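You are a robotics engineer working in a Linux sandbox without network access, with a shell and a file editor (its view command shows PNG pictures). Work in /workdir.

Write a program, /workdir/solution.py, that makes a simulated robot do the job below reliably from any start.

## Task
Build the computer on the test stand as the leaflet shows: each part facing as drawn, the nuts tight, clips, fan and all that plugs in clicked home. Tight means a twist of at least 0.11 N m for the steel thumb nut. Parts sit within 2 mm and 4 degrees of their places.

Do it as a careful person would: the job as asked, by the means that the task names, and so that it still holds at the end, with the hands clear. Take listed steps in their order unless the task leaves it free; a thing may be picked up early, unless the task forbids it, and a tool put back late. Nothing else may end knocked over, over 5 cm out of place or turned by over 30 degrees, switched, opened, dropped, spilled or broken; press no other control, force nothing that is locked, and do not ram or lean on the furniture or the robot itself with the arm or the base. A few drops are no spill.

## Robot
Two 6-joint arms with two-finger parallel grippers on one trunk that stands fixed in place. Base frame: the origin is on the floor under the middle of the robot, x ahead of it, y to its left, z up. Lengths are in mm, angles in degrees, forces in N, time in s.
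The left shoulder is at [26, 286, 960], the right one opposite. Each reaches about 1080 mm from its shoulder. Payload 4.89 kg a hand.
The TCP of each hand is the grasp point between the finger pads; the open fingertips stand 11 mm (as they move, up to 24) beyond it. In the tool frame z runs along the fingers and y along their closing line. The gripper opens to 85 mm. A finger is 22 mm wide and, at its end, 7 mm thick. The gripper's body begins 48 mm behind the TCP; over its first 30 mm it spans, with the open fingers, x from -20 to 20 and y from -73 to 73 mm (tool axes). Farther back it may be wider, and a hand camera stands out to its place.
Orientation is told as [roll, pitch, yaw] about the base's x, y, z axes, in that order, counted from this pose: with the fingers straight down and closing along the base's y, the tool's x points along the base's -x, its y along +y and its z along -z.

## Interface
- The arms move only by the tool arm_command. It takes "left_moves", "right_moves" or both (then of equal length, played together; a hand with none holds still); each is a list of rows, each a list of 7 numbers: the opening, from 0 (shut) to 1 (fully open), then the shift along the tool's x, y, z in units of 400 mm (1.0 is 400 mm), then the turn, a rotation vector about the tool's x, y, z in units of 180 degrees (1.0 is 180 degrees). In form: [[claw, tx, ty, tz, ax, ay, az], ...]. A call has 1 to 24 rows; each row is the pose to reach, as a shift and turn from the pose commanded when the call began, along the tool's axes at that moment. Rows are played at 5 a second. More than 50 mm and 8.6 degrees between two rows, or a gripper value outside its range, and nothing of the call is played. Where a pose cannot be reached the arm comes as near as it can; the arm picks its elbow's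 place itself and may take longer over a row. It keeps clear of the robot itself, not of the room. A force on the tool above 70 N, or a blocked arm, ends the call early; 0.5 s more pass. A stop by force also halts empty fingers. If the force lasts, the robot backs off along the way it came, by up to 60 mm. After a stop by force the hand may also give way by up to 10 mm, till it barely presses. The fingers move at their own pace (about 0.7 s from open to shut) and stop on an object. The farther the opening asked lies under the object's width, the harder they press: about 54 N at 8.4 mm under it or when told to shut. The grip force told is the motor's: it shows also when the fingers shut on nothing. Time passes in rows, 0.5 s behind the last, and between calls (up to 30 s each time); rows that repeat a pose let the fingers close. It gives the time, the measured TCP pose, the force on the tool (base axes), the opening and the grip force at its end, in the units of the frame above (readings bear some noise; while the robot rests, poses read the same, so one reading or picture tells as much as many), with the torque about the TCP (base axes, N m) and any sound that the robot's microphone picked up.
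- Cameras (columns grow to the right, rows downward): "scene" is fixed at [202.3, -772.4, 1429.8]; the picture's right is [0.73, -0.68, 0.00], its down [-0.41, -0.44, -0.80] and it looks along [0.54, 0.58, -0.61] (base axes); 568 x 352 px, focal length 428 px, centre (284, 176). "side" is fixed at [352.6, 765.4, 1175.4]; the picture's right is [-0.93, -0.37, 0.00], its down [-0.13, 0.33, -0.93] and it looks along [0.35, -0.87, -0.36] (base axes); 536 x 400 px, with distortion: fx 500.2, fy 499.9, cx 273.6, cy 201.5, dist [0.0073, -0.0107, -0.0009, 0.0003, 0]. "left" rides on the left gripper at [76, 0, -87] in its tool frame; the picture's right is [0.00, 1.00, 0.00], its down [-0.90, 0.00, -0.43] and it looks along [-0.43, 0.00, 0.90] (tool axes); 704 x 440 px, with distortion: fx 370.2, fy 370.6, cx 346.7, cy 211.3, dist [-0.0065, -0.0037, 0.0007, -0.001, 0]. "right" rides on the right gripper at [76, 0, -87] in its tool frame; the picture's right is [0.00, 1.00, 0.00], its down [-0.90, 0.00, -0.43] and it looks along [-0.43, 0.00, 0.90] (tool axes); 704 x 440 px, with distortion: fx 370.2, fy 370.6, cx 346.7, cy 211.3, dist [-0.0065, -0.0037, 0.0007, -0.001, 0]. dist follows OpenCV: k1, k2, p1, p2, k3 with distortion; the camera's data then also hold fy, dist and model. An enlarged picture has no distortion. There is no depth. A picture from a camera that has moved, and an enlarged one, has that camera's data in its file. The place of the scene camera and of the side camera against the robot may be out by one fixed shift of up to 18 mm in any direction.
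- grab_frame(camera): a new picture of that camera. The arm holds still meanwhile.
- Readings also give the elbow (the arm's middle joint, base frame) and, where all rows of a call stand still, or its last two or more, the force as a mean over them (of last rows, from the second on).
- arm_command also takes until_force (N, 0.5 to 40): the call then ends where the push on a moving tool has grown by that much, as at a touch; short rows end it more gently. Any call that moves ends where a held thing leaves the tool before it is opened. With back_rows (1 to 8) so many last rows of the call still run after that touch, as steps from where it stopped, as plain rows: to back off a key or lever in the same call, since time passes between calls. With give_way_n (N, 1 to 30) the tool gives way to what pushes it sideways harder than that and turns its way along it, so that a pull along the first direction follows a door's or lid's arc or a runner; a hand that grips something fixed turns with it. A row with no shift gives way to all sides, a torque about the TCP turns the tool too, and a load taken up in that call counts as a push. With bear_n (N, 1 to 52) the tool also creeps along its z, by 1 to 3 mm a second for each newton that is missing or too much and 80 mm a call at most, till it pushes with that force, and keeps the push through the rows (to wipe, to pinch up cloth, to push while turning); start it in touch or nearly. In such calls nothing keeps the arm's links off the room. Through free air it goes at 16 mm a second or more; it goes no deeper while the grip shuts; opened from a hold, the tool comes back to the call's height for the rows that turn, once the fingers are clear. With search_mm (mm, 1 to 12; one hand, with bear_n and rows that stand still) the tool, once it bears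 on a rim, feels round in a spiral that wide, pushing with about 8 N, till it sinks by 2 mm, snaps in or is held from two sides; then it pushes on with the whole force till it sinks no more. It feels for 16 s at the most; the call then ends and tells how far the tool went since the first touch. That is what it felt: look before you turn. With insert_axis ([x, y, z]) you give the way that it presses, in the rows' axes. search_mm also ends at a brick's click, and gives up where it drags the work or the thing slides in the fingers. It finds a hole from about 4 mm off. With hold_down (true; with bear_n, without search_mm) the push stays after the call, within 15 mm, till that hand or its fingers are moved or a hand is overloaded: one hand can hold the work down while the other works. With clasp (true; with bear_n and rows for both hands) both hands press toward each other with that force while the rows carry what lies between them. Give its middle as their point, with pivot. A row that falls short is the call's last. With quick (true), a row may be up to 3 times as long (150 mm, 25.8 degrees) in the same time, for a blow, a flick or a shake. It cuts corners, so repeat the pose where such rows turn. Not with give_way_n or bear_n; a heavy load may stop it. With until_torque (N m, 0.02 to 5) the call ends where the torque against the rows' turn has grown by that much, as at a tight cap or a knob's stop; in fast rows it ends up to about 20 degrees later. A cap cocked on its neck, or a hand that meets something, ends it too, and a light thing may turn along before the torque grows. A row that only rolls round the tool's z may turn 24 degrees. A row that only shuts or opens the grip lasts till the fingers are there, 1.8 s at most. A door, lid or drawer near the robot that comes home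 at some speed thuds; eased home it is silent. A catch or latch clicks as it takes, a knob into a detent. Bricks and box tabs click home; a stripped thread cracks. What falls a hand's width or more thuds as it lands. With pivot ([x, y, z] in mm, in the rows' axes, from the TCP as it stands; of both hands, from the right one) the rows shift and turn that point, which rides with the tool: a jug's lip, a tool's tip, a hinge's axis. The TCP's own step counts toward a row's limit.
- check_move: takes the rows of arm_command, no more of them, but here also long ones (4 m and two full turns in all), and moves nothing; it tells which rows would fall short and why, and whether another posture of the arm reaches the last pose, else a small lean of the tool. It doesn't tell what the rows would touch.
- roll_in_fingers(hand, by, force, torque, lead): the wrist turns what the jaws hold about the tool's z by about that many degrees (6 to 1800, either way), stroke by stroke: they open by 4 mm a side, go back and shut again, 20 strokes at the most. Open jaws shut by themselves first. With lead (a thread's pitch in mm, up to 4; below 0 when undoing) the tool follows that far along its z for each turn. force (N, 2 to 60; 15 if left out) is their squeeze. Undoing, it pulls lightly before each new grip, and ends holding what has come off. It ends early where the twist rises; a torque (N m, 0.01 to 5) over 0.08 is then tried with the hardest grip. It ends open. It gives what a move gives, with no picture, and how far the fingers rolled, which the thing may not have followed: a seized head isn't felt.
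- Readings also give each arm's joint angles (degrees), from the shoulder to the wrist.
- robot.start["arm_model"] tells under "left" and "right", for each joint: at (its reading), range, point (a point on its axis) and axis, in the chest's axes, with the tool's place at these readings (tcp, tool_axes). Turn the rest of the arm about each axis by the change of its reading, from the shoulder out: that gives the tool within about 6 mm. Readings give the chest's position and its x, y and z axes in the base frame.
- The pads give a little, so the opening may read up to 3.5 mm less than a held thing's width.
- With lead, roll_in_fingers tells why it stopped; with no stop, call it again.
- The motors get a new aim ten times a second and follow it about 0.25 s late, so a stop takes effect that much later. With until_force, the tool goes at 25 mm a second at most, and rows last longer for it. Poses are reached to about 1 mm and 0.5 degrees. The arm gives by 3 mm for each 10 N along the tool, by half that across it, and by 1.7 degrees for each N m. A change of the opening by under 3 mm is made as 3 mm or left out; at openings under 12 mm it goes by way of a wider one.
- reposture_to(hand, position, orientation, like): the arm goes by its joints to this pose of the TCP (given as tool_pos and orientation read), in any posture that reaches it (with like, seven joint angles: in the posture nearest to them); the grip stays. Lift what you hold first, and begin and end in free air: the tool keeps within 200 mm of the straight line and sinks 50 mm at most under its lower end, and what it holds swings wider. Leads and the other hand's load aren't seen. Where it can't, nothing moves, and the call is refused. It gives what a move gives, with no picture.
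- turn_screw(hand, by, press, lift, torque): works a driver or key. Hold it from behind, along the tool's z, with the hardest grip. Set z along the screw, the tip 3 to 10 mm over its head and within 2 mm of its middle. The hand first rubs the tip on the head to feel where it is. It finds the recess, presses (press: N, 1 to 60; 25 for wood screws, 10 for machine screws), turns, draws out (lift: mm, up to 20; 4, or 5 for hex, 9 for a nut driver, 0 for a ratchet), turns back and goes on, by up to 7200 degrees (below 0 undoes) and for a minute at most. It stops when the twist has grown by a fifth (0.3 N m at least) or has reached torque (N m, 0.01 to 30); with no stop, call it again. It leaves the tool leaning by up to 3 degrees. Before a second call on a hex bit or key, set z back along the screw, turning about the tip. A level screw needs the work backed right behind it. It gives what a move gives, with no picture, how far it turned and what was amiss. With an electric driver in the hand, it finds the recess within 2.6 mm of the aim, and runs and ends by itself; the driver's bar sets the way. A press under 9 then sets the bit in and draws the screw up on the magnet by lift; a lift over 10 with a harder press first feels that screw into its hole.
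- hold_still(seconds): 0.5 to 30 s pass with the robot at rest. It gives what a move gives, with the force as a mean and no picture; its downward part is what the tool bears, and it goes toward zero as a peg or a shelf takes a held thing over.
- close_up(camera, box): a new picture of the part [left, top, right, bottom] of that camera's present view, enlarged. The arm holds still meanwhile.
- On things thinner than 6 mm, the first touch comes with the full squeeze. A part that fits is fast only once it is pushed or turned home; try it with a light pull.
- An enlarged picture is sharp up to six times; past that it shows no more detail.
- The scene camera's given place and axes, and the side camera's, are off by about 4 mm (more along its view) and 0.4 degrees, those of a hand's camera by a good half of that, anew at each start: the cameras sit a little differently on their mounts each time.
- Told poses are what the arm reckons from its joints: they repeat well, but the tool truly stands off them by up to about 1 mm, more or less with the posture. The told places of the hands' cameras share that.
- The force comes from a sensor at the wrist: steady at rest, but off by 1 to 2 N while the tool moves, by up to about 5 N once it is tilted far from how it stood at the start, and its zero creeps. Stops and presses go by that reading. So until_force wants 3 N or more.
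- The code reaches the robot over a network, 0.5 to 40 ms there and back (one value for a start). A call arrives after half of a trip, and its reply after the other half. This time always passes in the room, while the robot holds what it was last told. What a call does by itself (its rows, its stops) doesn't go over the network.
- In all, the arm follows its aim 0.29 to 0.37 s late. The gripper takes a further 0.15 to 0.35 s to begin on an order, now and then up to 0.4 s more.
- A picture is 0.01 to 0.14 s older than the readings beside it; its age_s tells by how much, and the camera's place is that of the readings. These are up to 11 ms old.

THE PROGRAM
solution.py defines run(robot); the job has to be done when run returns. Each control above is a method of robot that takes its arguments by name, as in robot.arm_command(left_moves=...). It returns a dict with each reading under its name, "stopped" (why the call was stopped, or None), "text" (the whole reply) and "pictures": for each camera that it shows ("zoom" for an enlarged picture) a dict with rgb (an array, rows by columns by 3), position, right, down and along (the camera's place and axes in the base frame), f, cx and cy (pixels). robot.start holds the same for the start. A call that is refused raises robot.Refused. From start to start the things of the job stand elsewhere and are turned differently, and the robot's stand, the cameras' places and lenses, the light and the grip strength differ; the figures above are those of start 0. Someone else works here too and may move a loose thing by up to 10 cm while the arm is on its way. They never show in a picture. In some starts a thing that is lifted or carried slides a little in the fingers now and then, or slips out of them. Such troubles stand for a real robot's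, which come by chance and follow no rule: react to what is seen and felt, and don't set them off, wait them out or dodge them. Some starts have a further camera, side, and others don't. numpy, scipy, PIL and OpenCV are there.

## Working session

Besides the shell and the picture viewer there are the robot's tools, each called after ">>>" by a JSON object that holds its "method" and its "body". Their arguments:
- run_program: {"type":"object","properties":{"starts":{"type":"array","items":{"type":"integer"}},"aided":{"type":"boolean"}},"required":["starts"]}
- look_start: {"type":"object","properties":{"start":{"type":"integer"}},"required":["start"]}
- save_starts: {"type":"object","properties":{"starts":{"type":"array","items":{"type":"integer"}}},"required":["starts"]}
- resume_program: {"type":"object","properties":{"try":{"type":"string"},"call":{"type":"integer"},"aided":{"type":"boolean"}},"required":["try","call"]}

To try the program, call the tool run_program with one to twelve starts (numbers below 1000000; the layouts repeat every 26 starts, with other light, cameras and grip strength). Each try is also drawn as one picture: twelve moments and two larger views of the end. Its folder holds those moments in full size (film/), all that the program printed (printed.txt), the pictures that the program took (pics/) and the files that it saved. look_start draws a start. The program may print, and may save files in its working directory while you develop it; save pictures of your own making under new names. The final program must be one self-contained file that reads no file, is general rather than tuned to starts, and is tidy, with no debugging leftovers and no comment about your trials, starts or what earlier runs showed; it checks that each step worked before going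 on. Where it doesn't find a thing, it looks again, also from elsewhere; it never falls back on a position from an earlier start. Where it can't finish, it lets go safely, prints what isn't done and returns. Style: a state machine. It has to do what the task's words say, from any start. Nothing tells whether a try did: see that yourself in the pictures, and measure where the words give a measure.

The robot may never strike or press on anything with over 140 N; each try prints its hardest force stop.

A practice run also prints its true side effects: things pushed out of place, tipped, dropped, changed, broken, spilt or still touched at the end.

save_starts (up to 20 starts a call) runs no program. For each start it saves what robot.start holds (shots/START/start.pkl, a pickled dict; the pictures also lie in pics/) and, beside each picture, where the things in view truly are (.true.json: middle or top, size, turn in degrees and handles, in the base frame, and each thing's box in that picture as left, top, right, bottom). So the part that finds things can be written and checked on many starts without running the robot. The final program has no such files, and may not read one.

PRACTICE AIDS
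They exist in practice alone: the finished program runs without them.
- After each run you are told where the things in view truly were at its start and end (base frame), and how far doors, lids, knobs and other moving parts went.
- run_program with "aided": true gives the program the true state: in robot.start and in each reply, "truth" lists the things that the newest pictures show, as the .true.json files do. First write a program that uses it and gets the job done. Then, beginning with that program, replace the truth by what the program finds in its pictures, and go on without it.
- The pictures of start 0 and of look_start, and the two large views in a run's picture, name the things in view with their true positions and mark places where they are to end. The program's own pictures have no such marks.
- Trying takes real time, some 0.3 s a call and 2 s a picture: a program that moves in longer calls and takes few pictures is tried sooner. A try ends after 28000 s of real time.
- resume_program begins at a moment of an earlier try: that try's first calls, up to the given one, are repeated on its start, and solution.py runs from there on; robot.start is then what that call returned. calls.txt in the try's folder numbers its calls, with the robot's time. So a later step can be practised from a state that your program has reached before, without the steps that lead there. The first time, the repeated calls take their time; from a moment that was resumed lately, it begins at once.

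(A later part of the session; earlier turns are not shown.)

```bash
cd /workdir && cat src/j_arm.py
```

```text
# ----------------------------------------------------------------------------
# One arm with its hand and camera.
# ----------------------------------------------------------------------------

FULL_OPENING = 85.0
JOINT_MARGIN = 3.0
ROWS_A_CALL = 24
APPROACH = 40.0


class Trouble(Exception):
    """A step did not work; the state machine looks again and tries anew."""


def camera_pose(picture):
    axes = np.column_stack([picture["right"], picture["down"], picture["along"]])
    return pose(picture["position"], Rotation.from_matrix(axes).as_matrix())


class Grasp:
    """How a hand holds a thing: the thing's pose in the tool's frame, and the width between the pads."""

    def __init__(self, thing, hold, width, exact=True):
        self.thing, self.hold, self.width, self.exact = thing, hold, width, exact


class Arm:
    """Keeps the commanded pose (aim), the last readings, the camera's calibration and the hand's grasp."""

    def __init__(self, robot, name):
        start = robot.start
        self.robot, self.name = robot, name
        self.kinematics = Kinematics(start["arm_model"][name], pose(start["chest position"], np.array(start["chest axes"]).T))
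        self._read(start)
        self.aim, self.asked = self.pose, min(self.opening, FULL_OPENING)
        picture = start["pictures"][name]
        self.told_mount = self.mount = inverse(self.pose) @ camera_pose(picture)
        self.focal, self.centre = picture["f"], vec(picture["cx"], picture["cy"])
        self.size = vec(*picture["rgb"].shape[1::-1])
        self.gain = np.ones(3, np.float32)
        self.grasp = None
        self.snaps = 0

    def _read(self, reply):
        angles = Rotation.from_euler("xyz", reply[self.name + "_orientation"], degrees=True)
        self.pose = pose(reply[self.name + "_tool_pos"], angles.as_matrix() @ FINGERS_DOWN)
        self.force = vec(*reply[self.name + "_ft_force"])
        self.opening = reply[self.name + "_opening"]

    @property
    def posture(self):
        return self.kinematics.solve(self.aim)

    @property
    def held_pose(self):
        return self.pose @ self.grasp.hold

    def reaches(self, tools):
        return self.kinematics.ease(tools) >= JOINT_MARGIN

    def boxes(self, postures, opening, grasp=None):
        """Boxes round arm, hand and what a grasp holds, tagged by posture."""
        postures = np.reshape(postures, (-1, 6))
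        tools = self.kinematics.forward(postures)
        groups = [link_boxes(self.kinematics, postures), Boxes.at(finger_spans(opening) + body_spans(opening), tools)]
        return Boxes.joined(groups + ([Boxes.at(grasp.thing.kind.shape.hull, tools @ grasp.hold)] if grasp else []))

    def fingers(self):
        """The fingers as they stand, as bodies that may hide things."""
        return [(pad_shape(self.opening), self.pose), (finger_shape(self.opening), self.pose)]

    def hand(self):
        """The same with knuckles and palm, as the other camera sees them."""
        return self.fingers() + [(Shape([box(*spans, FINGER_GREY) for spans in body_spans(self.opening)[:3]]), self.pose)]

    def play(self, poses, openings=None, **options):
        """Go through poses, one a row, with one opening for all or one for each.  Gives the reason of a stop."""
        openings = np.clip(np.broadcast_to(self.asked if openings is None else openings, len(poses)), 0, FULL_OPENING)
        for first in range(0, len(poses), ROWS_A_CALL):
            piece = slice(first, first + ROWS_A_CALL)
            steps = inverse(self.aim) @ np.array(poses[piece])
            turns = Rotation.from_matrix(steps[:, :3, :3]).as_rotvec(degrees=True)
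            rows = np.column_stack([openings[piece] / FULL_OPENING, steps[:, :3, 3] / 400, turns / 180])
            reply = self.robot.arm_command(**{self.name + "_moves": rows.tolist()}, **options)
            self._read(reply)
            self.asked = float(openings[piece][-1])
            self.snaps += "snap" in reply["text"] or "click" in reply["text"]
            if reply["stopped"]:
                self.aim = self._aim_at_stop(reply["stopped"], [self.aim, *poses[piece]])
                return reply["stopped"]
            last = poses[piece][-1]
            self.aim = pose(last[:3, 3], rot_from_vector(rot_vector(last)))
        return None

    def _aim_at_stop(self, reason, poses):
        """The commanded pose after a stop: the measured one, or as far along the row's line as the tool got."""
        row = re.search(r"row (\d+).*row's line", reason)
        for end in range(int(row[1]) if row else 0, 0, -1):
            way = poses[end][:3, 3] - poses[end - 1][:3, 3]
            if length(way) > 0.1:
                aim = shifted(poses[end], unit(way) * ((self.pose[:3, 3] - poses[end][:3, 3]) @ unit(way)))
                return aim if max(distance(aim, self.pose)) < 1 else self.pose
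        return self.pose

    def follow(self, poses, openings=None):
        """Go through poses where nothing should stop the arm."""
        stop = self.play(poses, openings)
        if stop:
            raise Trouble(f"the {self.name} arm was stopped: {stop}")

    def arrive(self, poses, openings=None):
        """Go through poses in free air and come to rest at the last."""
        openings = np.broadcast_to(self.asked if openings is None else openings, len(poses))
        self.follow(list(poses) + [poses[-1]] * 2, np.r_[openings, openings[-1], openings[-1]])
        shift, turn = distance(self.pose, self.aim)
        if shift > 0.75 or turn > 0.45:
            self.aim = self.pose
        if shift > 16 or turn > 6:
            raise Trouble(f"the {self.name} arm fell short")

    def go(self, goal, step=15.0, opening=None):
        """Go straight to a pose."""
        self.arrive(line_of_poses(self.aim, goal, step, 6), opening)

    def settle(self, goal):
        """Go straight to a pose, as exactly as the arm's steps allow."""
        for _ in range(3):
            self.go(goal, 10)
            if self.aim is not self.pose:
                return
        if max(distance(self.pose, goal)) > 4:
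            raise Trouble(f"the {self.name} arm does not settle")

    def feel(self, goal, force, step=4.0):
        """Go straight toward a pose until the push has grown by a force.  Tells whether it touched."""
        return self.play(line_of_poses(self.aim, goal, step, 2) + [goal], until_force=force) is not None

    def set_opening(self, opening):
        self.follow([self.aim] * 4, opening)

    def grips(self, width, exact=True):
        """Whether the fingers stand as they would on a thing of that width; one that lay askew may have turned."""
        return (width if exact else 0.7 * width) - 5 < self.opening < width + 2.5

    def let_go(self, opening):
        """Open the fingers and draw them back."""
        if self.grasp:
            thing = self.grasp.thing
            thing.pose, thing.held, thing.exact, self.grasp = self.held_pose, False, False, None
        self.set_opening(opening)
        self.draw_back(-self.aim[:3, 2], APPROACH)

    def draw_back(self, way, most):
        """Go along a direction by up to so many mm, as far as the arm reaches."""
        steps = shifted(self.aim, way * np.arange(1.0, most + 1)[:, None])
        reached = np.logical_and.accumulate(self.kinematics.ease(steps) > 1)
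        if reached.any():
            goal = steps[reached][-1]
            first = blend(self.aim, goal, 0.1)
            self.follow([first] + line_of_poses(first, goal, 8, 6) + [goal] * 2)

    def bearing(self, tool, point, force):
        """The aim with which the arm, giving at wrist and shoulder, stays at a pose while it bears on a point with a force."""
        along, shoulder = tool[:3, 2], self.kinematics.base
        at_wrist, at_shoulder = (np.cross(point - pivot, force) / 1000 for pivot in (tool[:3, 3], shoulder))
        aim = pose(tool[:3, 3] + 0.145 * (force + along * (force @ along)), rot_from_vector(1.7 * at_wrist) @ tool[:3, :3])
        return turned(aim, unit(at_shoulder), 0.023 * length(at_shoulder), shoulder + 90 * EZ)

    def look(self, point=None, half=None):
        """An undistorted picture: the whole view, or enlarged to about half (mm) above and below a point."""
        low, extent = vec(0, 0), self.size
        if half is not None:
            local = apply(inverse(self.pose @ self.mount), point)
            depth = max(local[2], 30.0)
            extent = self.size * float(np.clip(2 * self.focal * half / depth / self.size[1], 1 / 6, 1))
            low = np.clip(self.centre + self.focal * local[:2] / depth - extent / 2, 0, self.size - extent)
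        corners = [int(round(v)) for v in (*low, *(low + extent))]
        picture = self.robot.close_up(camera=self.name, box=corners)["pictures"]["zoom"]
        self.pose = camera_pose(picture) @ inverse(self.told_mount)
        view = View(picture["rgb"], picture["f"], (picture["cx"], picture["cy"]), self.pose @ self.mount, self.gain)
        view.tool, view.blockers = self.pose, self.fingers()
        return view
```

```bash
cd /workdir && for d in runs/0[2-4]*; do m=$(grep -ho "limit at [0-9]* N" $d/log.txt 2>/dev/null | awk '{print $3}' | sort -n | tail -3 | tr '\n' ' '); [ -n "$m" ] && echo "$d $m"; done | awk '$NF>=80' ; tools/lg 049_start63 790 813 200
```

```text
runs/035_start0 83 84 84 
runs/040_start36 95 
runs/040_start40 93 106 
runs/041_start57 87 87 
runs/049_start63 98 
[790]      seek [-0.   1.1  9.8] [-0.6  0.  -0. ] F [ 1.7 -5.5  4.6] 
[792]      seek [0.1 0.3 9.8] [-0.  0. -0.] F [ 0.3  0.1 -0.4] STOPPED
[794]      seek [-0.   0.1  9.8] [ 0.2  0.  -0. ] F [2.8 0.2 0.3] STOPPED
[794]   seek True
[795]      at [-0.   0.1  9.8] [ 0.1 -0.1 -0. ] F [4.1 1.  8.8] 
[796]      at [-0.3 -0.1  5.4] [-0.1 -0.2 -0. ] F [ 2.2 -1.5  7.3] 
[797]      at [-0.3 -0.1  5.2] [-0.  -0.2 -0. ] F [ 0.2 -1.4 14.2] 
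[798]      at [-0.5 -0.4  4.1] [ 0.1 -0.4 -0. ] F [ 2.5 -0.3 17.4] 
[799]      at [-0.5 -0.4  3.9] [ 0.1 -0.4 -0. ] F [ 1.4 -0.8 21. ] 
[800]      at [-0.4 -0.4  3.8] [-0.  -0.4 -0. ] F [ 2.1 -1.1 29.1] 
[801]      at [-0.4 -0.4  3.7] [-0.  -0.4 -0. ] F [ 0.  -1.5 35.7] 
[802]      at [-0.5 -0.4  3.7] [-0.  -0.5 -0. ] F [ 1.7 -2.1 43.4] 
[803]      at [-0.4 -0.5  3.6] [ 0.1 -0.5 -0. ] F [ 0.  -0.7 47.9] 
[810]      at [-0.6 -0.5 -1.8] [ 0.1 -0.3 -0. ] F [ 1.5 -0.5 52.7] 
[811]      at [-0.6 -0.6 -1.9] [ 0.1 -0.4 -0. ] F [ 0.2 -0.6 56. ] 
[812]      at [-0.4 -0.8 -2.6] [ 0.1 -0.6 -0. ] F [ 1.9 -1.3 58.5] 
```

```bash
cd /workdir && grep -B4 "limit at \(106\|9[35]\) N" runs/040_start40/log.txt runs/040_start36/log.txt | cut -c1-200; cat src/m_plan.py
```

```text
runs/040_start40/log.txt-[1255]      at [0.3 0.2 4.7] [-0.1 -0.1  0.1] F [ 0.5 -0.5 15.5] 
runs/040_start40/log.txt-[1256]      at [ 0.3 -0.1  4.8] [-0.4  0.1  0.1] F [-3.2 -1.1 28.7] 
runs/040_start40/log.txt-[1257]      at [ 0.2 -0.4  4.7] [-0.5 -0.1  0.1] F [-3.3 -2.3 38.8] 
runs/040_start40/log.txt-[1258]      at [ 0.1 -1.   4.6] [-0.3 -0.1  0.1] F [-3.  -3.7 47.3] 
runs/040_start40/log.txt:[1259] STOP stopped in row 3 (right hand): the force on the tool passed its limit at 93 N (the readings are from after the stop); the commanded pose is now the measured one
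--
runs/040_start40/log.txt-[1347] TXT stops so far: 1, the hardest at 93 N
runs/040_start40/log.txt-[1347]      at [ 0.3 -0.   4.4] [0.2 0.  0.2] F [-2.1  0.2 38.3] 
runs/040_start40/log.txt-[1348] TXT stops so far: 1, the hardest at 93 N
runs/040_start40/log.txt-[1348]      at [0.2 0.2 4.3] [ 0.2 -0.1  0.2] F [-4.3 -0.1 47.2] 
runs/040_start40/log.txt:[1349] STOP stopped in row 3 (right hand): the force on the tool passed its limit at 106 N (the readings are from after the stop); the commanded pose is now the measured one
--
runs/040_start36/log.txt-[792]      at [-0.   0.1  5. ] [-0.  -0.1 -0.1] F [-3.5 -1.3 15.3] 
runs/040_start36/log.txt-[793]      at [0.2 0.4 4.9] [ 0.1  0.  -0.1] F [-5.4 -1.  28.1] 
runs/040_start36/log.txt-[794]      at [0.2 0.6 4.8] [ 0.2 -0.1 -0.1] F [-6.1  0.  38.2] 
runs/040_start36/log.txt-[795]      at [0.2 0.7 4.7] [-0.  -0.1 -0.1] F [-6.7  0.9 46.8] 
runs/040_start36/log.txt:[796] STOP stopped in row 3 (right hand): the force on the tool passed its limit at 95 N (the readings are from after the stop); the commanded pose is now the measured one


# ----------------------------------------------------------------------------
# Planning: which hand takes a part, how, and by what way it comes to its seat.
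# ----------------------------------------------------------------------------

MOST_TILT = 66.0
HOVER, LIFT = 5.0, 35.0
AWKWARD, DEAD_END = 26.0, 120.0
NUT_WIDTH, LEAST_HOLD = 16.0, 6.6
# What is up as a nut is turned over in stages: it is stood on its rim, and then let go leaning, so that it falls flat.
NUT_STAGES = [unit(vec(1, 0, -0.2)), unit(vec(1, 0, 1.3))]
TURNS = Rotation.random(900, random_state=1).as_matrix()


def fingertip_heights(tools, widths):
    """How high the lowest corner of the fingertips stands at each tool pose."""
    x, y, z, height = np.moveaxis(tools[..., 2, :], -1, 0)
    return height + z * fingertip_reach(widths) - 11 * np.abs(x) - (widths / 2 + 9) * np.abs(y)


class Site:
    """Poses at which one hand may take a part or let it go, with what each grasp costs at each of them.

    Reach is worked out for all grasps at once, room only for those that come into question.
    At a tight site the fingers may graze things, and the hand makes do with less room.
    """

    def __init__(self, arm, grasps, poses, obstacles, floor, lift, retreat, tight=False):
        self.arm, self.grasps, self.obstacles, self.retreat = arm, grasps, obstacles, retreat
        self.finger_gap, self.body_gap, self.spread = (-0.4, 1.0, 7.0) if tight else (0.6, 4.0, 13.0)
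        self.tools = poses @ grasps.tools[:, None]
        tilts = angle_between(self.tools[..., :3, 2], -EZ)
        usable = (tilts < MOST_TILT) & (fingertip_heights(self.tools, grasps.widths[:, None]) > floor + self.finger_gap)
        tools = self.tools[usable]
        ease = np.min([arm.kinematics.ease(t) for t in (tools, shifted(tools, EZ * lift), backed(tools, retreat))], 0)
        self.costs = np.full(tilts.shape, np.inf)
        self.costs[usable] = np.where(ease > JOINT_MARGIN, (tilts[usable] / 25) ** 2 + 12 / np.maximum(ease, 1), np.inf)
        self.checked = np.zeros(len(tilts), bool)

    def check(self, rows):
        """Add what lack of room costs these grasps."""
        rows = rows[~self.checked[rows]]
        self.checked[rows] = True
        for width in np.unique(self.grasps.widths[rows]):
            alike = rows[self.grasps.widths[rows] == width]
            row, column = np.nonzero(np.isfinite(self.costs[alike]))
            if len(row):
                self.costs[alike[row], column] += self._room_costs(self.tools[alike[row], column], width)

    def _room_costs(self, tools, width):
        costs = np.full(len(tools), np.inf)
        narrow = Boxes.at(finger_spans(width + 4, width), tools).gaps(self.obstacles, 3)
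        fits = narrow > self.finger_gap
        if fits.any():
            tools, narrow = tools[fits], narrow[fits]
            wide = Boxes.at(finger_spans(min(width + 13, FULL_OPENING)), tools).gaps(self.obstacles, 1)
            body = Boxes.joined([Boxes.at(body_spans(min(width + self.spread, FULL_OPENING)), tools)] + [
                link_boxes(self.arm.kinematics, self.arm.kinematics.solve(t)) for t in (tools, backed(tools, self.retreat))])
            body = body.gaps(self.obstacles, 12)
            cramped = 4 / np.maximum(narrow, 0.8) + 8 * np.maximum(0.8 - narrow, 0) + 1.5 * (wide < 0.5) + 3 * np.maximum(4 - body, 0)
            costs[fits] = np.where(body > self.body_gap, cramped + 12 / np.maximum(body, 1), np.inf)
        return costs

    def tool(self, row):
        return self.tools[row, self.costs[row].argmin()]


def cheapest_grasps(sites, count=1, limit=np.inf):
    """The cheapest grasps that fit at all the sites, one of each group, as (cost, row)."""
    grasps, checked = sites[0].grasps, np.zeros(len(sites[0].checked), bool)
    chunk = max(24, 240 // max(site.costs.shape[1] for site in sites))
    while True:
        totals = grasps.costs + sum(site.costs.min(1) for site in sites)
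        order = np.argsort(totals)[:np.sum(totals < limit)]
        sure = order[checked[order]]
        leaders = sure[np.sort(np.unique(grasps.groups[sure], return_index=True)[1])][:count]
        bound = totals[leaders[-1]] if len(leaders) == count else limit
        rows = order[~checked[order] & (totals[order] + 2.3 * len(sites) < bound)][:chunk]
        if not len(rows):
            return [(totals[row], row) for row in leaders]
        checked[rows] = True
        for site in sites:
            site.check(rows)
            rows = rows[np.isfinite(site.costs[rows].min(1))]


class Way:
    """A hand's way to a part or with it: the tool's pose at its end, the grasp, and what all that follows costs.

    seats tells that it ends in the part's seat; shift is by how much the fingertips then move the part, from behind or on_top.
    """

    def __init__(self, cost, arm, tool, grasp, seats=False, shift=None, on_top=False):
        self.cost, self.arm, self.tool, self.grasp = cost, arm, tool, grasp
        self.seats, self.shift, self.on_top = seats, shift, on_top


def cheapest(ways):
    return min((way for way in ways if way), key=lambda way: way.cost, default=None)


class Planner:
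    """Finds ways in a scene; when pressed, it makes do with less room."""

    def __init__(self, scene, arms):
        self.scene, self.arms = scene, arms
        self.pressed = False

    def other(self, arm):
        return self.arms[arm is self.arms[0]]

    def pick_site(self, arm, thing, placed=None, tight=False, rough=None):
        """Each grasp's cost at a thing where it lies, or at another place; what failed on it before costs more."""
        poses = thing.pose[None] if rough else thing.kind.equals(thing.pose if placed is None else placed)
        site = Site(arm, rough or thing.kind.grasps, poses, self.scene.obstacles([thing]), self.scene.level,
                    LIFT / 2 if tight else LIFT, APPROACH, tight)
        site.costs += self._failures(site, thing)
        return site

    @staticmethod
    def _failures(site, thing):
        """What likeness to the grasps that have failed on a thing costs at a site."""
        misses = [distance(site.tools, tool) for tool in thing.failed_grasps]
        return sum(5 * np.exp(-(shift / 8) ** 2 - (turn / 25) ** 2) for shift, turn in misses)

    def seat_sites(self, thing, seat):
        """Each arm's site at a seat; they are tight if no hand has room there, or if the job is pressed."""
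        sites = {arm: self.seat_site(arm, thing, seat, thing.kind.grasps) for arm in self.arms}
        if self.pressed or not any(cheapest_grasps([site]) for site in sites.values()):
            return {arm: self.seat_site(arm, thing, seat, thing.kind.grasps, True) for arm in self.arms}
        return sites

    def seat_site(self, arm, thing, seat, grasps, tight=False):
        kind, rise = thing.kind, thing.kind.entry + HOVER + 8
        turns = pose(rotation=yaws(48)) if kind is NUT else kind.symmetries
        return Site(arm, grasps, shifted(seat, kind.drop * EZ) @ turns, self.scene.obstacles([thing]),
                    seat[2, 3] - 45, rise - kind.drop, rise, tight)

    @staticmethod
    def _way(cost, site, row, thing):
        grasps = site.grasps
        return Way(cost, site.arm, site.tool(row), Grasp(thing, inverse(grasps.tools[row]), grasps.widths[row], grasps.exact))

    def _direct(self, picks, seats, thing):
        best = None
        for pick in sorted(picks, key=lambda site: site.costs.min()):
            for cost, row in cheapest_grasps([pick, seats[pick.arm]], limit=best.cost if best else np.inf):
                best = self._way(cost, pick, row, thing)
        return best

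    def _free_spots(self, thing, up):
        return self.scene.free_spots(thing, up, [arm.kinematics.base for arm in self.arms])

    def _way_aside(self, thing, tight=False, rough=None):
        picks = [self.pick_site(arm, thing, None, tight, rough) for arm in self.arms]
        ways = [self._way(cost, site, row, thing) for site in picks for cost, row in cheapest_grasps([site], 10)]
        return next((way for way in sorted(ways, key=lambda way: way.cost) if self.way_down(way.arm, way.grasp, way.tool @ way.grasp.hold)), None)

    def way_aside(self, thing):
        """The best way to take a thing up in order to lay it on a free spot; if need be a tight or rough grasp, or a nudge."""
        way = self._way_aside(thing)
        if not (way and way.cost < AWKWARD):
            way = cheapest([way, self._way_aside(thing, True)])
        if thing.kind is BOARD or (way and way.cost < AWKWARD):
            return way
        rough = rough_grasps(thing.kind.shape, thing.pose)
        if rough:
            rough.costs += 4 * len(thing.failed_grasps)
        return cheapest([way, rough and self._way_aside(thing, True, rough), self.way_to_nudge(thing)])

    @staticmethod
    def _next_stage(thing, lain):
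        """For a nut that is not upright, what is to be up when it is let go next, in a list."""
        return [up for up in NUT_STAGES if thing.kind is NUT and up[2] > lain[2, 2] + 0.45][:1]

    def way_to_turn(self, thing):
        """The best way to take up a nut that is not upright, so that it can be turned by a stage."""
        ways = []
        for up, arm in itertools.product(self._next_stage(thing, thing.pose), self.arms):
            pick = self.pick_site(arm, thing)
            spots = shifted(self._free_spots(thing, up)[0].reshape(-1, SPOT_YAWS, 4, 4)[::9].reshape(-1, 4, 4), 3.5 * EZ)
            down = Site(arm, NUT.grasps, spots, self.scene.obstacles([thing]), self.scene.level, 20, 20)
            ways += [self._way(cost, pick, row, thing) for cost, row in cheapest_grasps([pick, down])]
        return cheapest(ways)

    def _free_shifts(self, thing):
        """The shifts over the bench in which a thing meets nothing, as (what they and the pick after them cost, shift)."""
        obstacles = self.scene.obstacles([thing])

        def room(shift):
            path = shifted(thing.pose, np.linspace(0, 1, 16)[:, None] * shift + 2 * EZ)
            return Boxes.at(thing.kind.shape.hull, path, 0).gaps(obstacles, 2)[0]

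        ways = direction(heading(self.scene.stand.pose[:3, 0]) + np.arange(0, 360, 22.5))
        for shift in np.concatenate([12 * ways, 25 * ways, 50 * ways, 85 * ways]):
            place = self.scene.local(thing.centre + shift)
            if room(shift) > room(0 * shift) - 1 and all(low < x < high for x, (low, high) in zip(place, FREE_BENCH[:2])):
                picks = [self.pick_site(arm, thing, shifted(thing.pose, shift)) for arm in self.arms]
                yield min([cost for site in picks for cost, _ in cheapest_grasps([site])] + [60]) + length(shift) / 20, shift

    def way_to_nudge(self, thing):
        """The best way to push or drag a thing, with shut fingertips, to where a hand gets at it more easily."""
        foot = thing.centre * (1, 1, 0) + apply(thing.pose, thing.kind.shape.vertices)[:, 2].min() * EZ
        obstacles, ways = self.scene.obstacles([thing]), []
        shifts = sorted(self._free_shifts(thing), key=lambda choice: choice[0])
        for (onward, shift), on_top in itertools.product(shifts, (False, True)):
            if ways and onward / 2 + 10 + 2 * on_top > cheapest(ways).cost:
                continue
            frame = pose(foot, rot(EZ, heading(shift)))
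            tips, stroke = nudges(thing.kind.shape, inverse(frame) @ thing.pose, on_top), shift + 4 * unit(shift)
            for arm in self.arms:
                sites = [Site(arm, tips, shifted(frame, share * stroke)[None], obstacles, foot[2], 0, 25, True) for share in (0, 0.33, 0.67, 1)]
                sites[0].costs += 6 * self._failures(sites[0], thing)
                ways += [Way(6 + onward / 2 + cost / 4, arm, sites[0].tool(row), None, shift=stroke, on_top=on_top)
                         for cost, row in cheapest_grasps(sites)]
        return cheapest(ways)

    def way_to_seat(self, thing, seat):
        """The best way to take a thing up so that it reaches its seat, directly or by way of the other hand."""
        picks = [self.pick_site(arm, thing) for arm in self.arms]
        seats = self.seat_sites(thing, seat)
        best = self._direct(picks, seats, thing)
        if thing.kind in (BOARD, NUT) or (best and best.cost < AWKWARD):
            return best
        for pick in picks:
            givers = cheapest_grasps([pick], 70)
            takers = self._takers(seats[self.other(pick.arm)], thing) if givers else []
            for cost, row in givers:
                if not takers or (best and cost + takers[0][0] + 4 > best.cost):
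                    break
                way = self._way(cost, pick, row, thing)
                meeting = self._handover(pick.arm, way.grasp, takers, best.cost - cost if best else np.inf)
                if meeting:
                    way.cost += meeting.cost
                    best = cheapest([best, way])
        return best

    def way_on(self, arm, seat):
        """Where a held thing goes next on its way to a seat: into it, to the other hand, or down for a better grasp."""
        grasp = arm.grasp
        passable = grasp.exact and grasp.thing.kind not in (BOARD, NUT)
        way = self.way_in(arm, grasp, seat) if grasp.exact else None
        if passable and not (way and way.cost < AWKWARD):
            way = cheapest([way, self.way_over(arm, seat)])
        way = way or self.way_down(arm, grasp, grasp.thing.pose, seat)
        if passable and not (way and way.cost < DEAD_END):
            return self.way_over(arm, seat, and_back=True) or way
        return way

    def way_in(self, arm, grasp, seat):
        """The tool's pose at the seat for a grasp that is had already."""
        site = self.seat_site(arm, grasp.thing, seat, Grasps.single(inverse(grasp.hold), grasp.width), True)
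        return cheapest(Way(cost, arm, shifted(site.tool(0), -grasp.thing.kind.drop * EZ), grasp, True) for cost, _ in cheapest_grasps([site]))

    def _ways_down(self, arm, grasp, up):
        """For each yaw the best way to a free spot, as (way, the thing's pose there); fingers that stand out let it fall a little."""
        thing = grasp.thing
        spots, costs = self._free_spots(thing, up)
        if not len(spots):
            return []
        grounds = np.min(spots[:, 2, :3] @ thing.kind.shape.vertices.T, axis=1) + spots[:, 2, 3]
        falls = np.maximum(grounds + 0.3 - fingertip_heights(spots @ inverse(grasp.hold), grasp.width), 0)
        site = Site(arm, Grasps.single(inverse(grasp.hold), grasp.width), shifted(spots, falls[:, None] * EZ),
                    self.scene.obstacles([thing]), self.scene.level, 20, 20, True)
        site.check(np.arange(1))
        costs = np.where(falls < 15, site.costs[0] + costs + falls, np.inf)
        best = costs.reshape(-1, SPOT_YAWS).argmin(0) * SPOT_YAWS + np.arange(SPOT_YAWS)
        return [(Way(costs[k], arm, site.tools[0, k], grasp), spots[k]) for k in best if np.isfinite(costs[k])]

    def way_down(self, arm, grasp, lain, seat=None):
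        """The way to a free spot where a held thing will lie as it has lain, and from which it best gets to a seat.

        A nut that is not upright is turned by a stage, if its grasp allows that.
        """
        thing, up = grasp.thing, grasp.thing.kind.side_up(lain)
        ups = [up, lain[2, :3]] if grasp.exact and angle_between(up, lain[2, :3]) > 8 else [lain[2, :3], up]
        stage = self._next_stage(thing, lain)
        ways = next(filter(None, (self._ways_down(arm, grasp, side) for side in stage + ups)), [])
        if seat is not None and not stage:
            seats = self.seat_sites(thing, seat)
            for way, spot in ways:
                picks = [self.pick_site(user, thing, spot) for user in self.arms]
                onward = self._direct(picks, seats, thing)
                way.cost += min(onward.cost, 60) if onward else DEAD_END + self._unhandiness(picks, spot, seat, thing)
        return cheapest(way for way, _ in ways)

    @staticmethod
    def _unhandiness(picks, placed, seat, thing):
        """For a thing with no direct way to its seat: how hard it is to take up, or for the board, how far it has yet to turn."""
        if thing.kind is BOARD:
            return distance(placed, seat)[1] / 4
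        return min([cost for site in picks for cost, _ in cheapest_grasps([site])] + [DEAD_END])

    def way_over(self, giver, seat, and_back=False):
        """The other hand's way to take over what the giver holds, to fit it or to give it back in a better grasp.

        The way's tool pose fixes where the two hands meet.
        """
        thing = giver.grasp.thing
        takers = self._takers(self.seat_sites(thing, seat)[giver if and_back else self.other(giver)], thing)
        return self._handover(giver, giver.grasp, self._go_betweens(takers, thing) if and_back and takers else takers)

    def _go_betweens(self, takers, thing):
        """Grasps from which one of the takers can take over, in the takers' form."""
        grasps = thing.kind.grasps
        order = np.argsort(grasps.costs)
        rows = order[np.unique(grasps.groups[order], return_index=True)[1]]
        tools, widths = grasps.tools[rows], grasps.widths[rows]
        onward = [cost + self._crowding(Grasp(thing, inverse(tool), width), tools, widths) for cost, tool, width in takers[:24:3]]
        return list(zip(grasps.costs[rows] + np.min(onward, 0), tools, widths))

    @staticmethod
    def _crowding(grasp, tools, widths):
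        """What nearness to a hand in a grasp costs a second hand at tool poses in the thing's frame."""
        opened, costs = min(grasp.width + 14, FULL_OPENING), np.zeros(len(tools))
        first = Boxes.at(finger_spans(opened, grasp.width) + body_spans(opened), inverse(grasp.hold))
        for width in np.unique(widths):
            alike = widths == width
            gaps = Boxes.at(finger_spans(width + 14, width) + body_spans(width + 14), tools[alike]).gaps(first, 12)
            costs[alike] = np.where(gaps > 2.2, 16 / np.maximum(gaps, 1), np.inf)
        return costs

    @staticmethod
    def _takers(site, thing):
        """Grasps that fit at a seat, as (cost, tool in the thing's frame, width), the cheapest first."""
        return [(cost, like @ site.grasps.tools[row], site.grasps.widths[row])
                for cost, row in cheapest_grasps([site], 240 // len(thing.kind.symmetries)) for like in thing.kind.symmetries]

    def _handover(self, giver, grasp, takers, limit=np.inf):
        if not takers:
            return None
        costs, tools, widths = map(np.array, zip(*takers))
        costs += self._crowding(grasp, tools, widths)
        for k in np.argsort(costs)[:4]:
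            if costs[k] + 3 < limit:
                taking = Grasp(grasp.thing, inverse(tools[k]), widths[k])
                for cost, meeting in self._meeting(giver, grasp, taking):
                    return Way(costs[k] + cost, self.other(giver), meeting @ tools[k], taking)
        return None

    def _meeting(self, giver, giving, taking):
        """Yields (cost, pose of the thing) for places over the bench at which both hands can hold it."""
        taker, shape = self.other(giver), giving.thing.kind.shape
        hands = ((giver, inverse(giving.hold)), (taker, inverse(taking.hold)))
        tilts = np.array([angle_between(TURNS @ tool[:3, 2], -EZ) for _, tool in hands])
        turns = np.argsort(tilts.max(0))[:160]
        places, place_costs = self.scene.meeting_places()
        poses = pose(places[:, None] - TURNS[turns] @ shape.centre, TURNS[turns]).reshape(-1, 4, 4)
        ease = np.min([arm.kinematics.ease(backed(poses @ tool, way)) for arm, tool in hands for way in (0, APPROACH + 10)], 0)
        costs = (place_costs[:, None] + (tilts.max(0)[turns] / 50) ** 2).ravel() + 25 / np.maximum(ease, 1)
        usable = np.flatnonzero(ease > 8)
        usable = usable[np.argsort(costs[usable])][:60]
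        if not len(usable):
            return
        obstacles = self.scene.obstacles([giving.thing])
        postures = [arm.kinematics.solve(poses[usable] @ tool) for arm, tool in hands]
        apart = [arm.kinematics.solve(backed(poses[usable] @ tool, APPROACH + 10)) for arm, tool in hands]
        bodies = [giver.boxes(postures[0], giving.width + 14, giving), giver.boxes(apart[0], giving.width + 14),
                  taker.boxes(postures[1], taking.width + 14), taker.boxes(apart[1], taking.width + 14)]
        gaps = np.min([body.gaps(obstacles, 25) for body in bodies], 0)
        for k in np.flatnonzero(gaps > 20):
            links = [link_boxes(arm.kinematics, q[k:k + 1]) for (arm, _), q in zip(hands, postures)]
            if min(links[0].gaps(taker.boxes(postures[1][k], 40), 25)[0], links[1].gaps(giver.boxes(postures[0][k], 40), 25)[0]) > 20:
                yield costs[usable[k]], poses[usable[k]]

    def _leaning_site(self, arm, thing, point, width, leans, sides, heights, count):
        """A site for fingertips over a point of a thing, leaning and shifted along their width, at many yaws.

        The pads always reach down to LEAST_HOLD over the point.
        """
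        tools, costs = [], []
        for lean, side, height in itertools.product(leans, sides, heights):
            turn = rot(EY, lean) @ FINGERS_DOWN
            tips = vec(side + 5 * turn[0, 2], 0, height + 11 * abs(turn[2, 0]))
            across, _, beyond = (LEAST_HOLD * EZ - tips) @ turn
            if abs(across) < 11 and beyond < 0:
                tools.append(pose(tips - turn[:, 2] * fingertip_reach(width), turn))
                costs.append((side / 4) ** 2 + height / 2 + (lean / 20) ** 2)
        rows = np.arange(len(tools))
        grasps = Grasps(np.array(tools), np.full(len(rows), width), np.array(costs), rows)
        site = Site(arm, grasps, pose(point, yaws(count)), self.scene.obstacles([thing]), point[2] - 1, 14, 14, True)
        for chunk in np.array_split(rows, math.ceil(len(rows) / 5)):
            site.check(chunk)
        return site

    def way_to_press(self, thing):
        """The best pose of shut fingers on the top of a thing that sits in its seat."""
        top = apply(thing.pose, EZ * thing.kind.shape.high[2])
        sites = [self._leaning_site(arm, thing, top, 0.0, range(-30, 31, 5), [0], [0], 24) for arm in self.arms]
        return cheapest(Way(cost, site.arm, site.tool(row), None) for site in sites for cost, row in cheapest_grasps([site]))

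    def strokes(self, arm, nut):
        """The best arc over which a hand can turn a nut on its stud: (cost, tool at the arc's start, degrees)."""
        arcs = []
        for choices in (([0], [0], [2]), (range(-33, 34, 2), range(-9, 10, 3), (2, 3, 4))):
            site = self._leaning_site(arm, nut, nut.pose[:3, 3], NUT_WIDTH, *choices, 72)
            for stroke in (10, 15, 20, 30, 40, 60, 90, 135, 180, 270):
                worst = np.max([np.roll(site.costs, k, 1) for k in range(stroke // 5 + 1)], 0) + site.grasps.costs[:, None]
                arcs.append((worst.min() + 300 / stroke, site.tools.reshape(-1, 4, 4)[worst.argmin()], stroke))
            if min(arc[0] for arc in arcs) < 12:
                break
        return min(arcs, key=lambda arc: arc[0])
```

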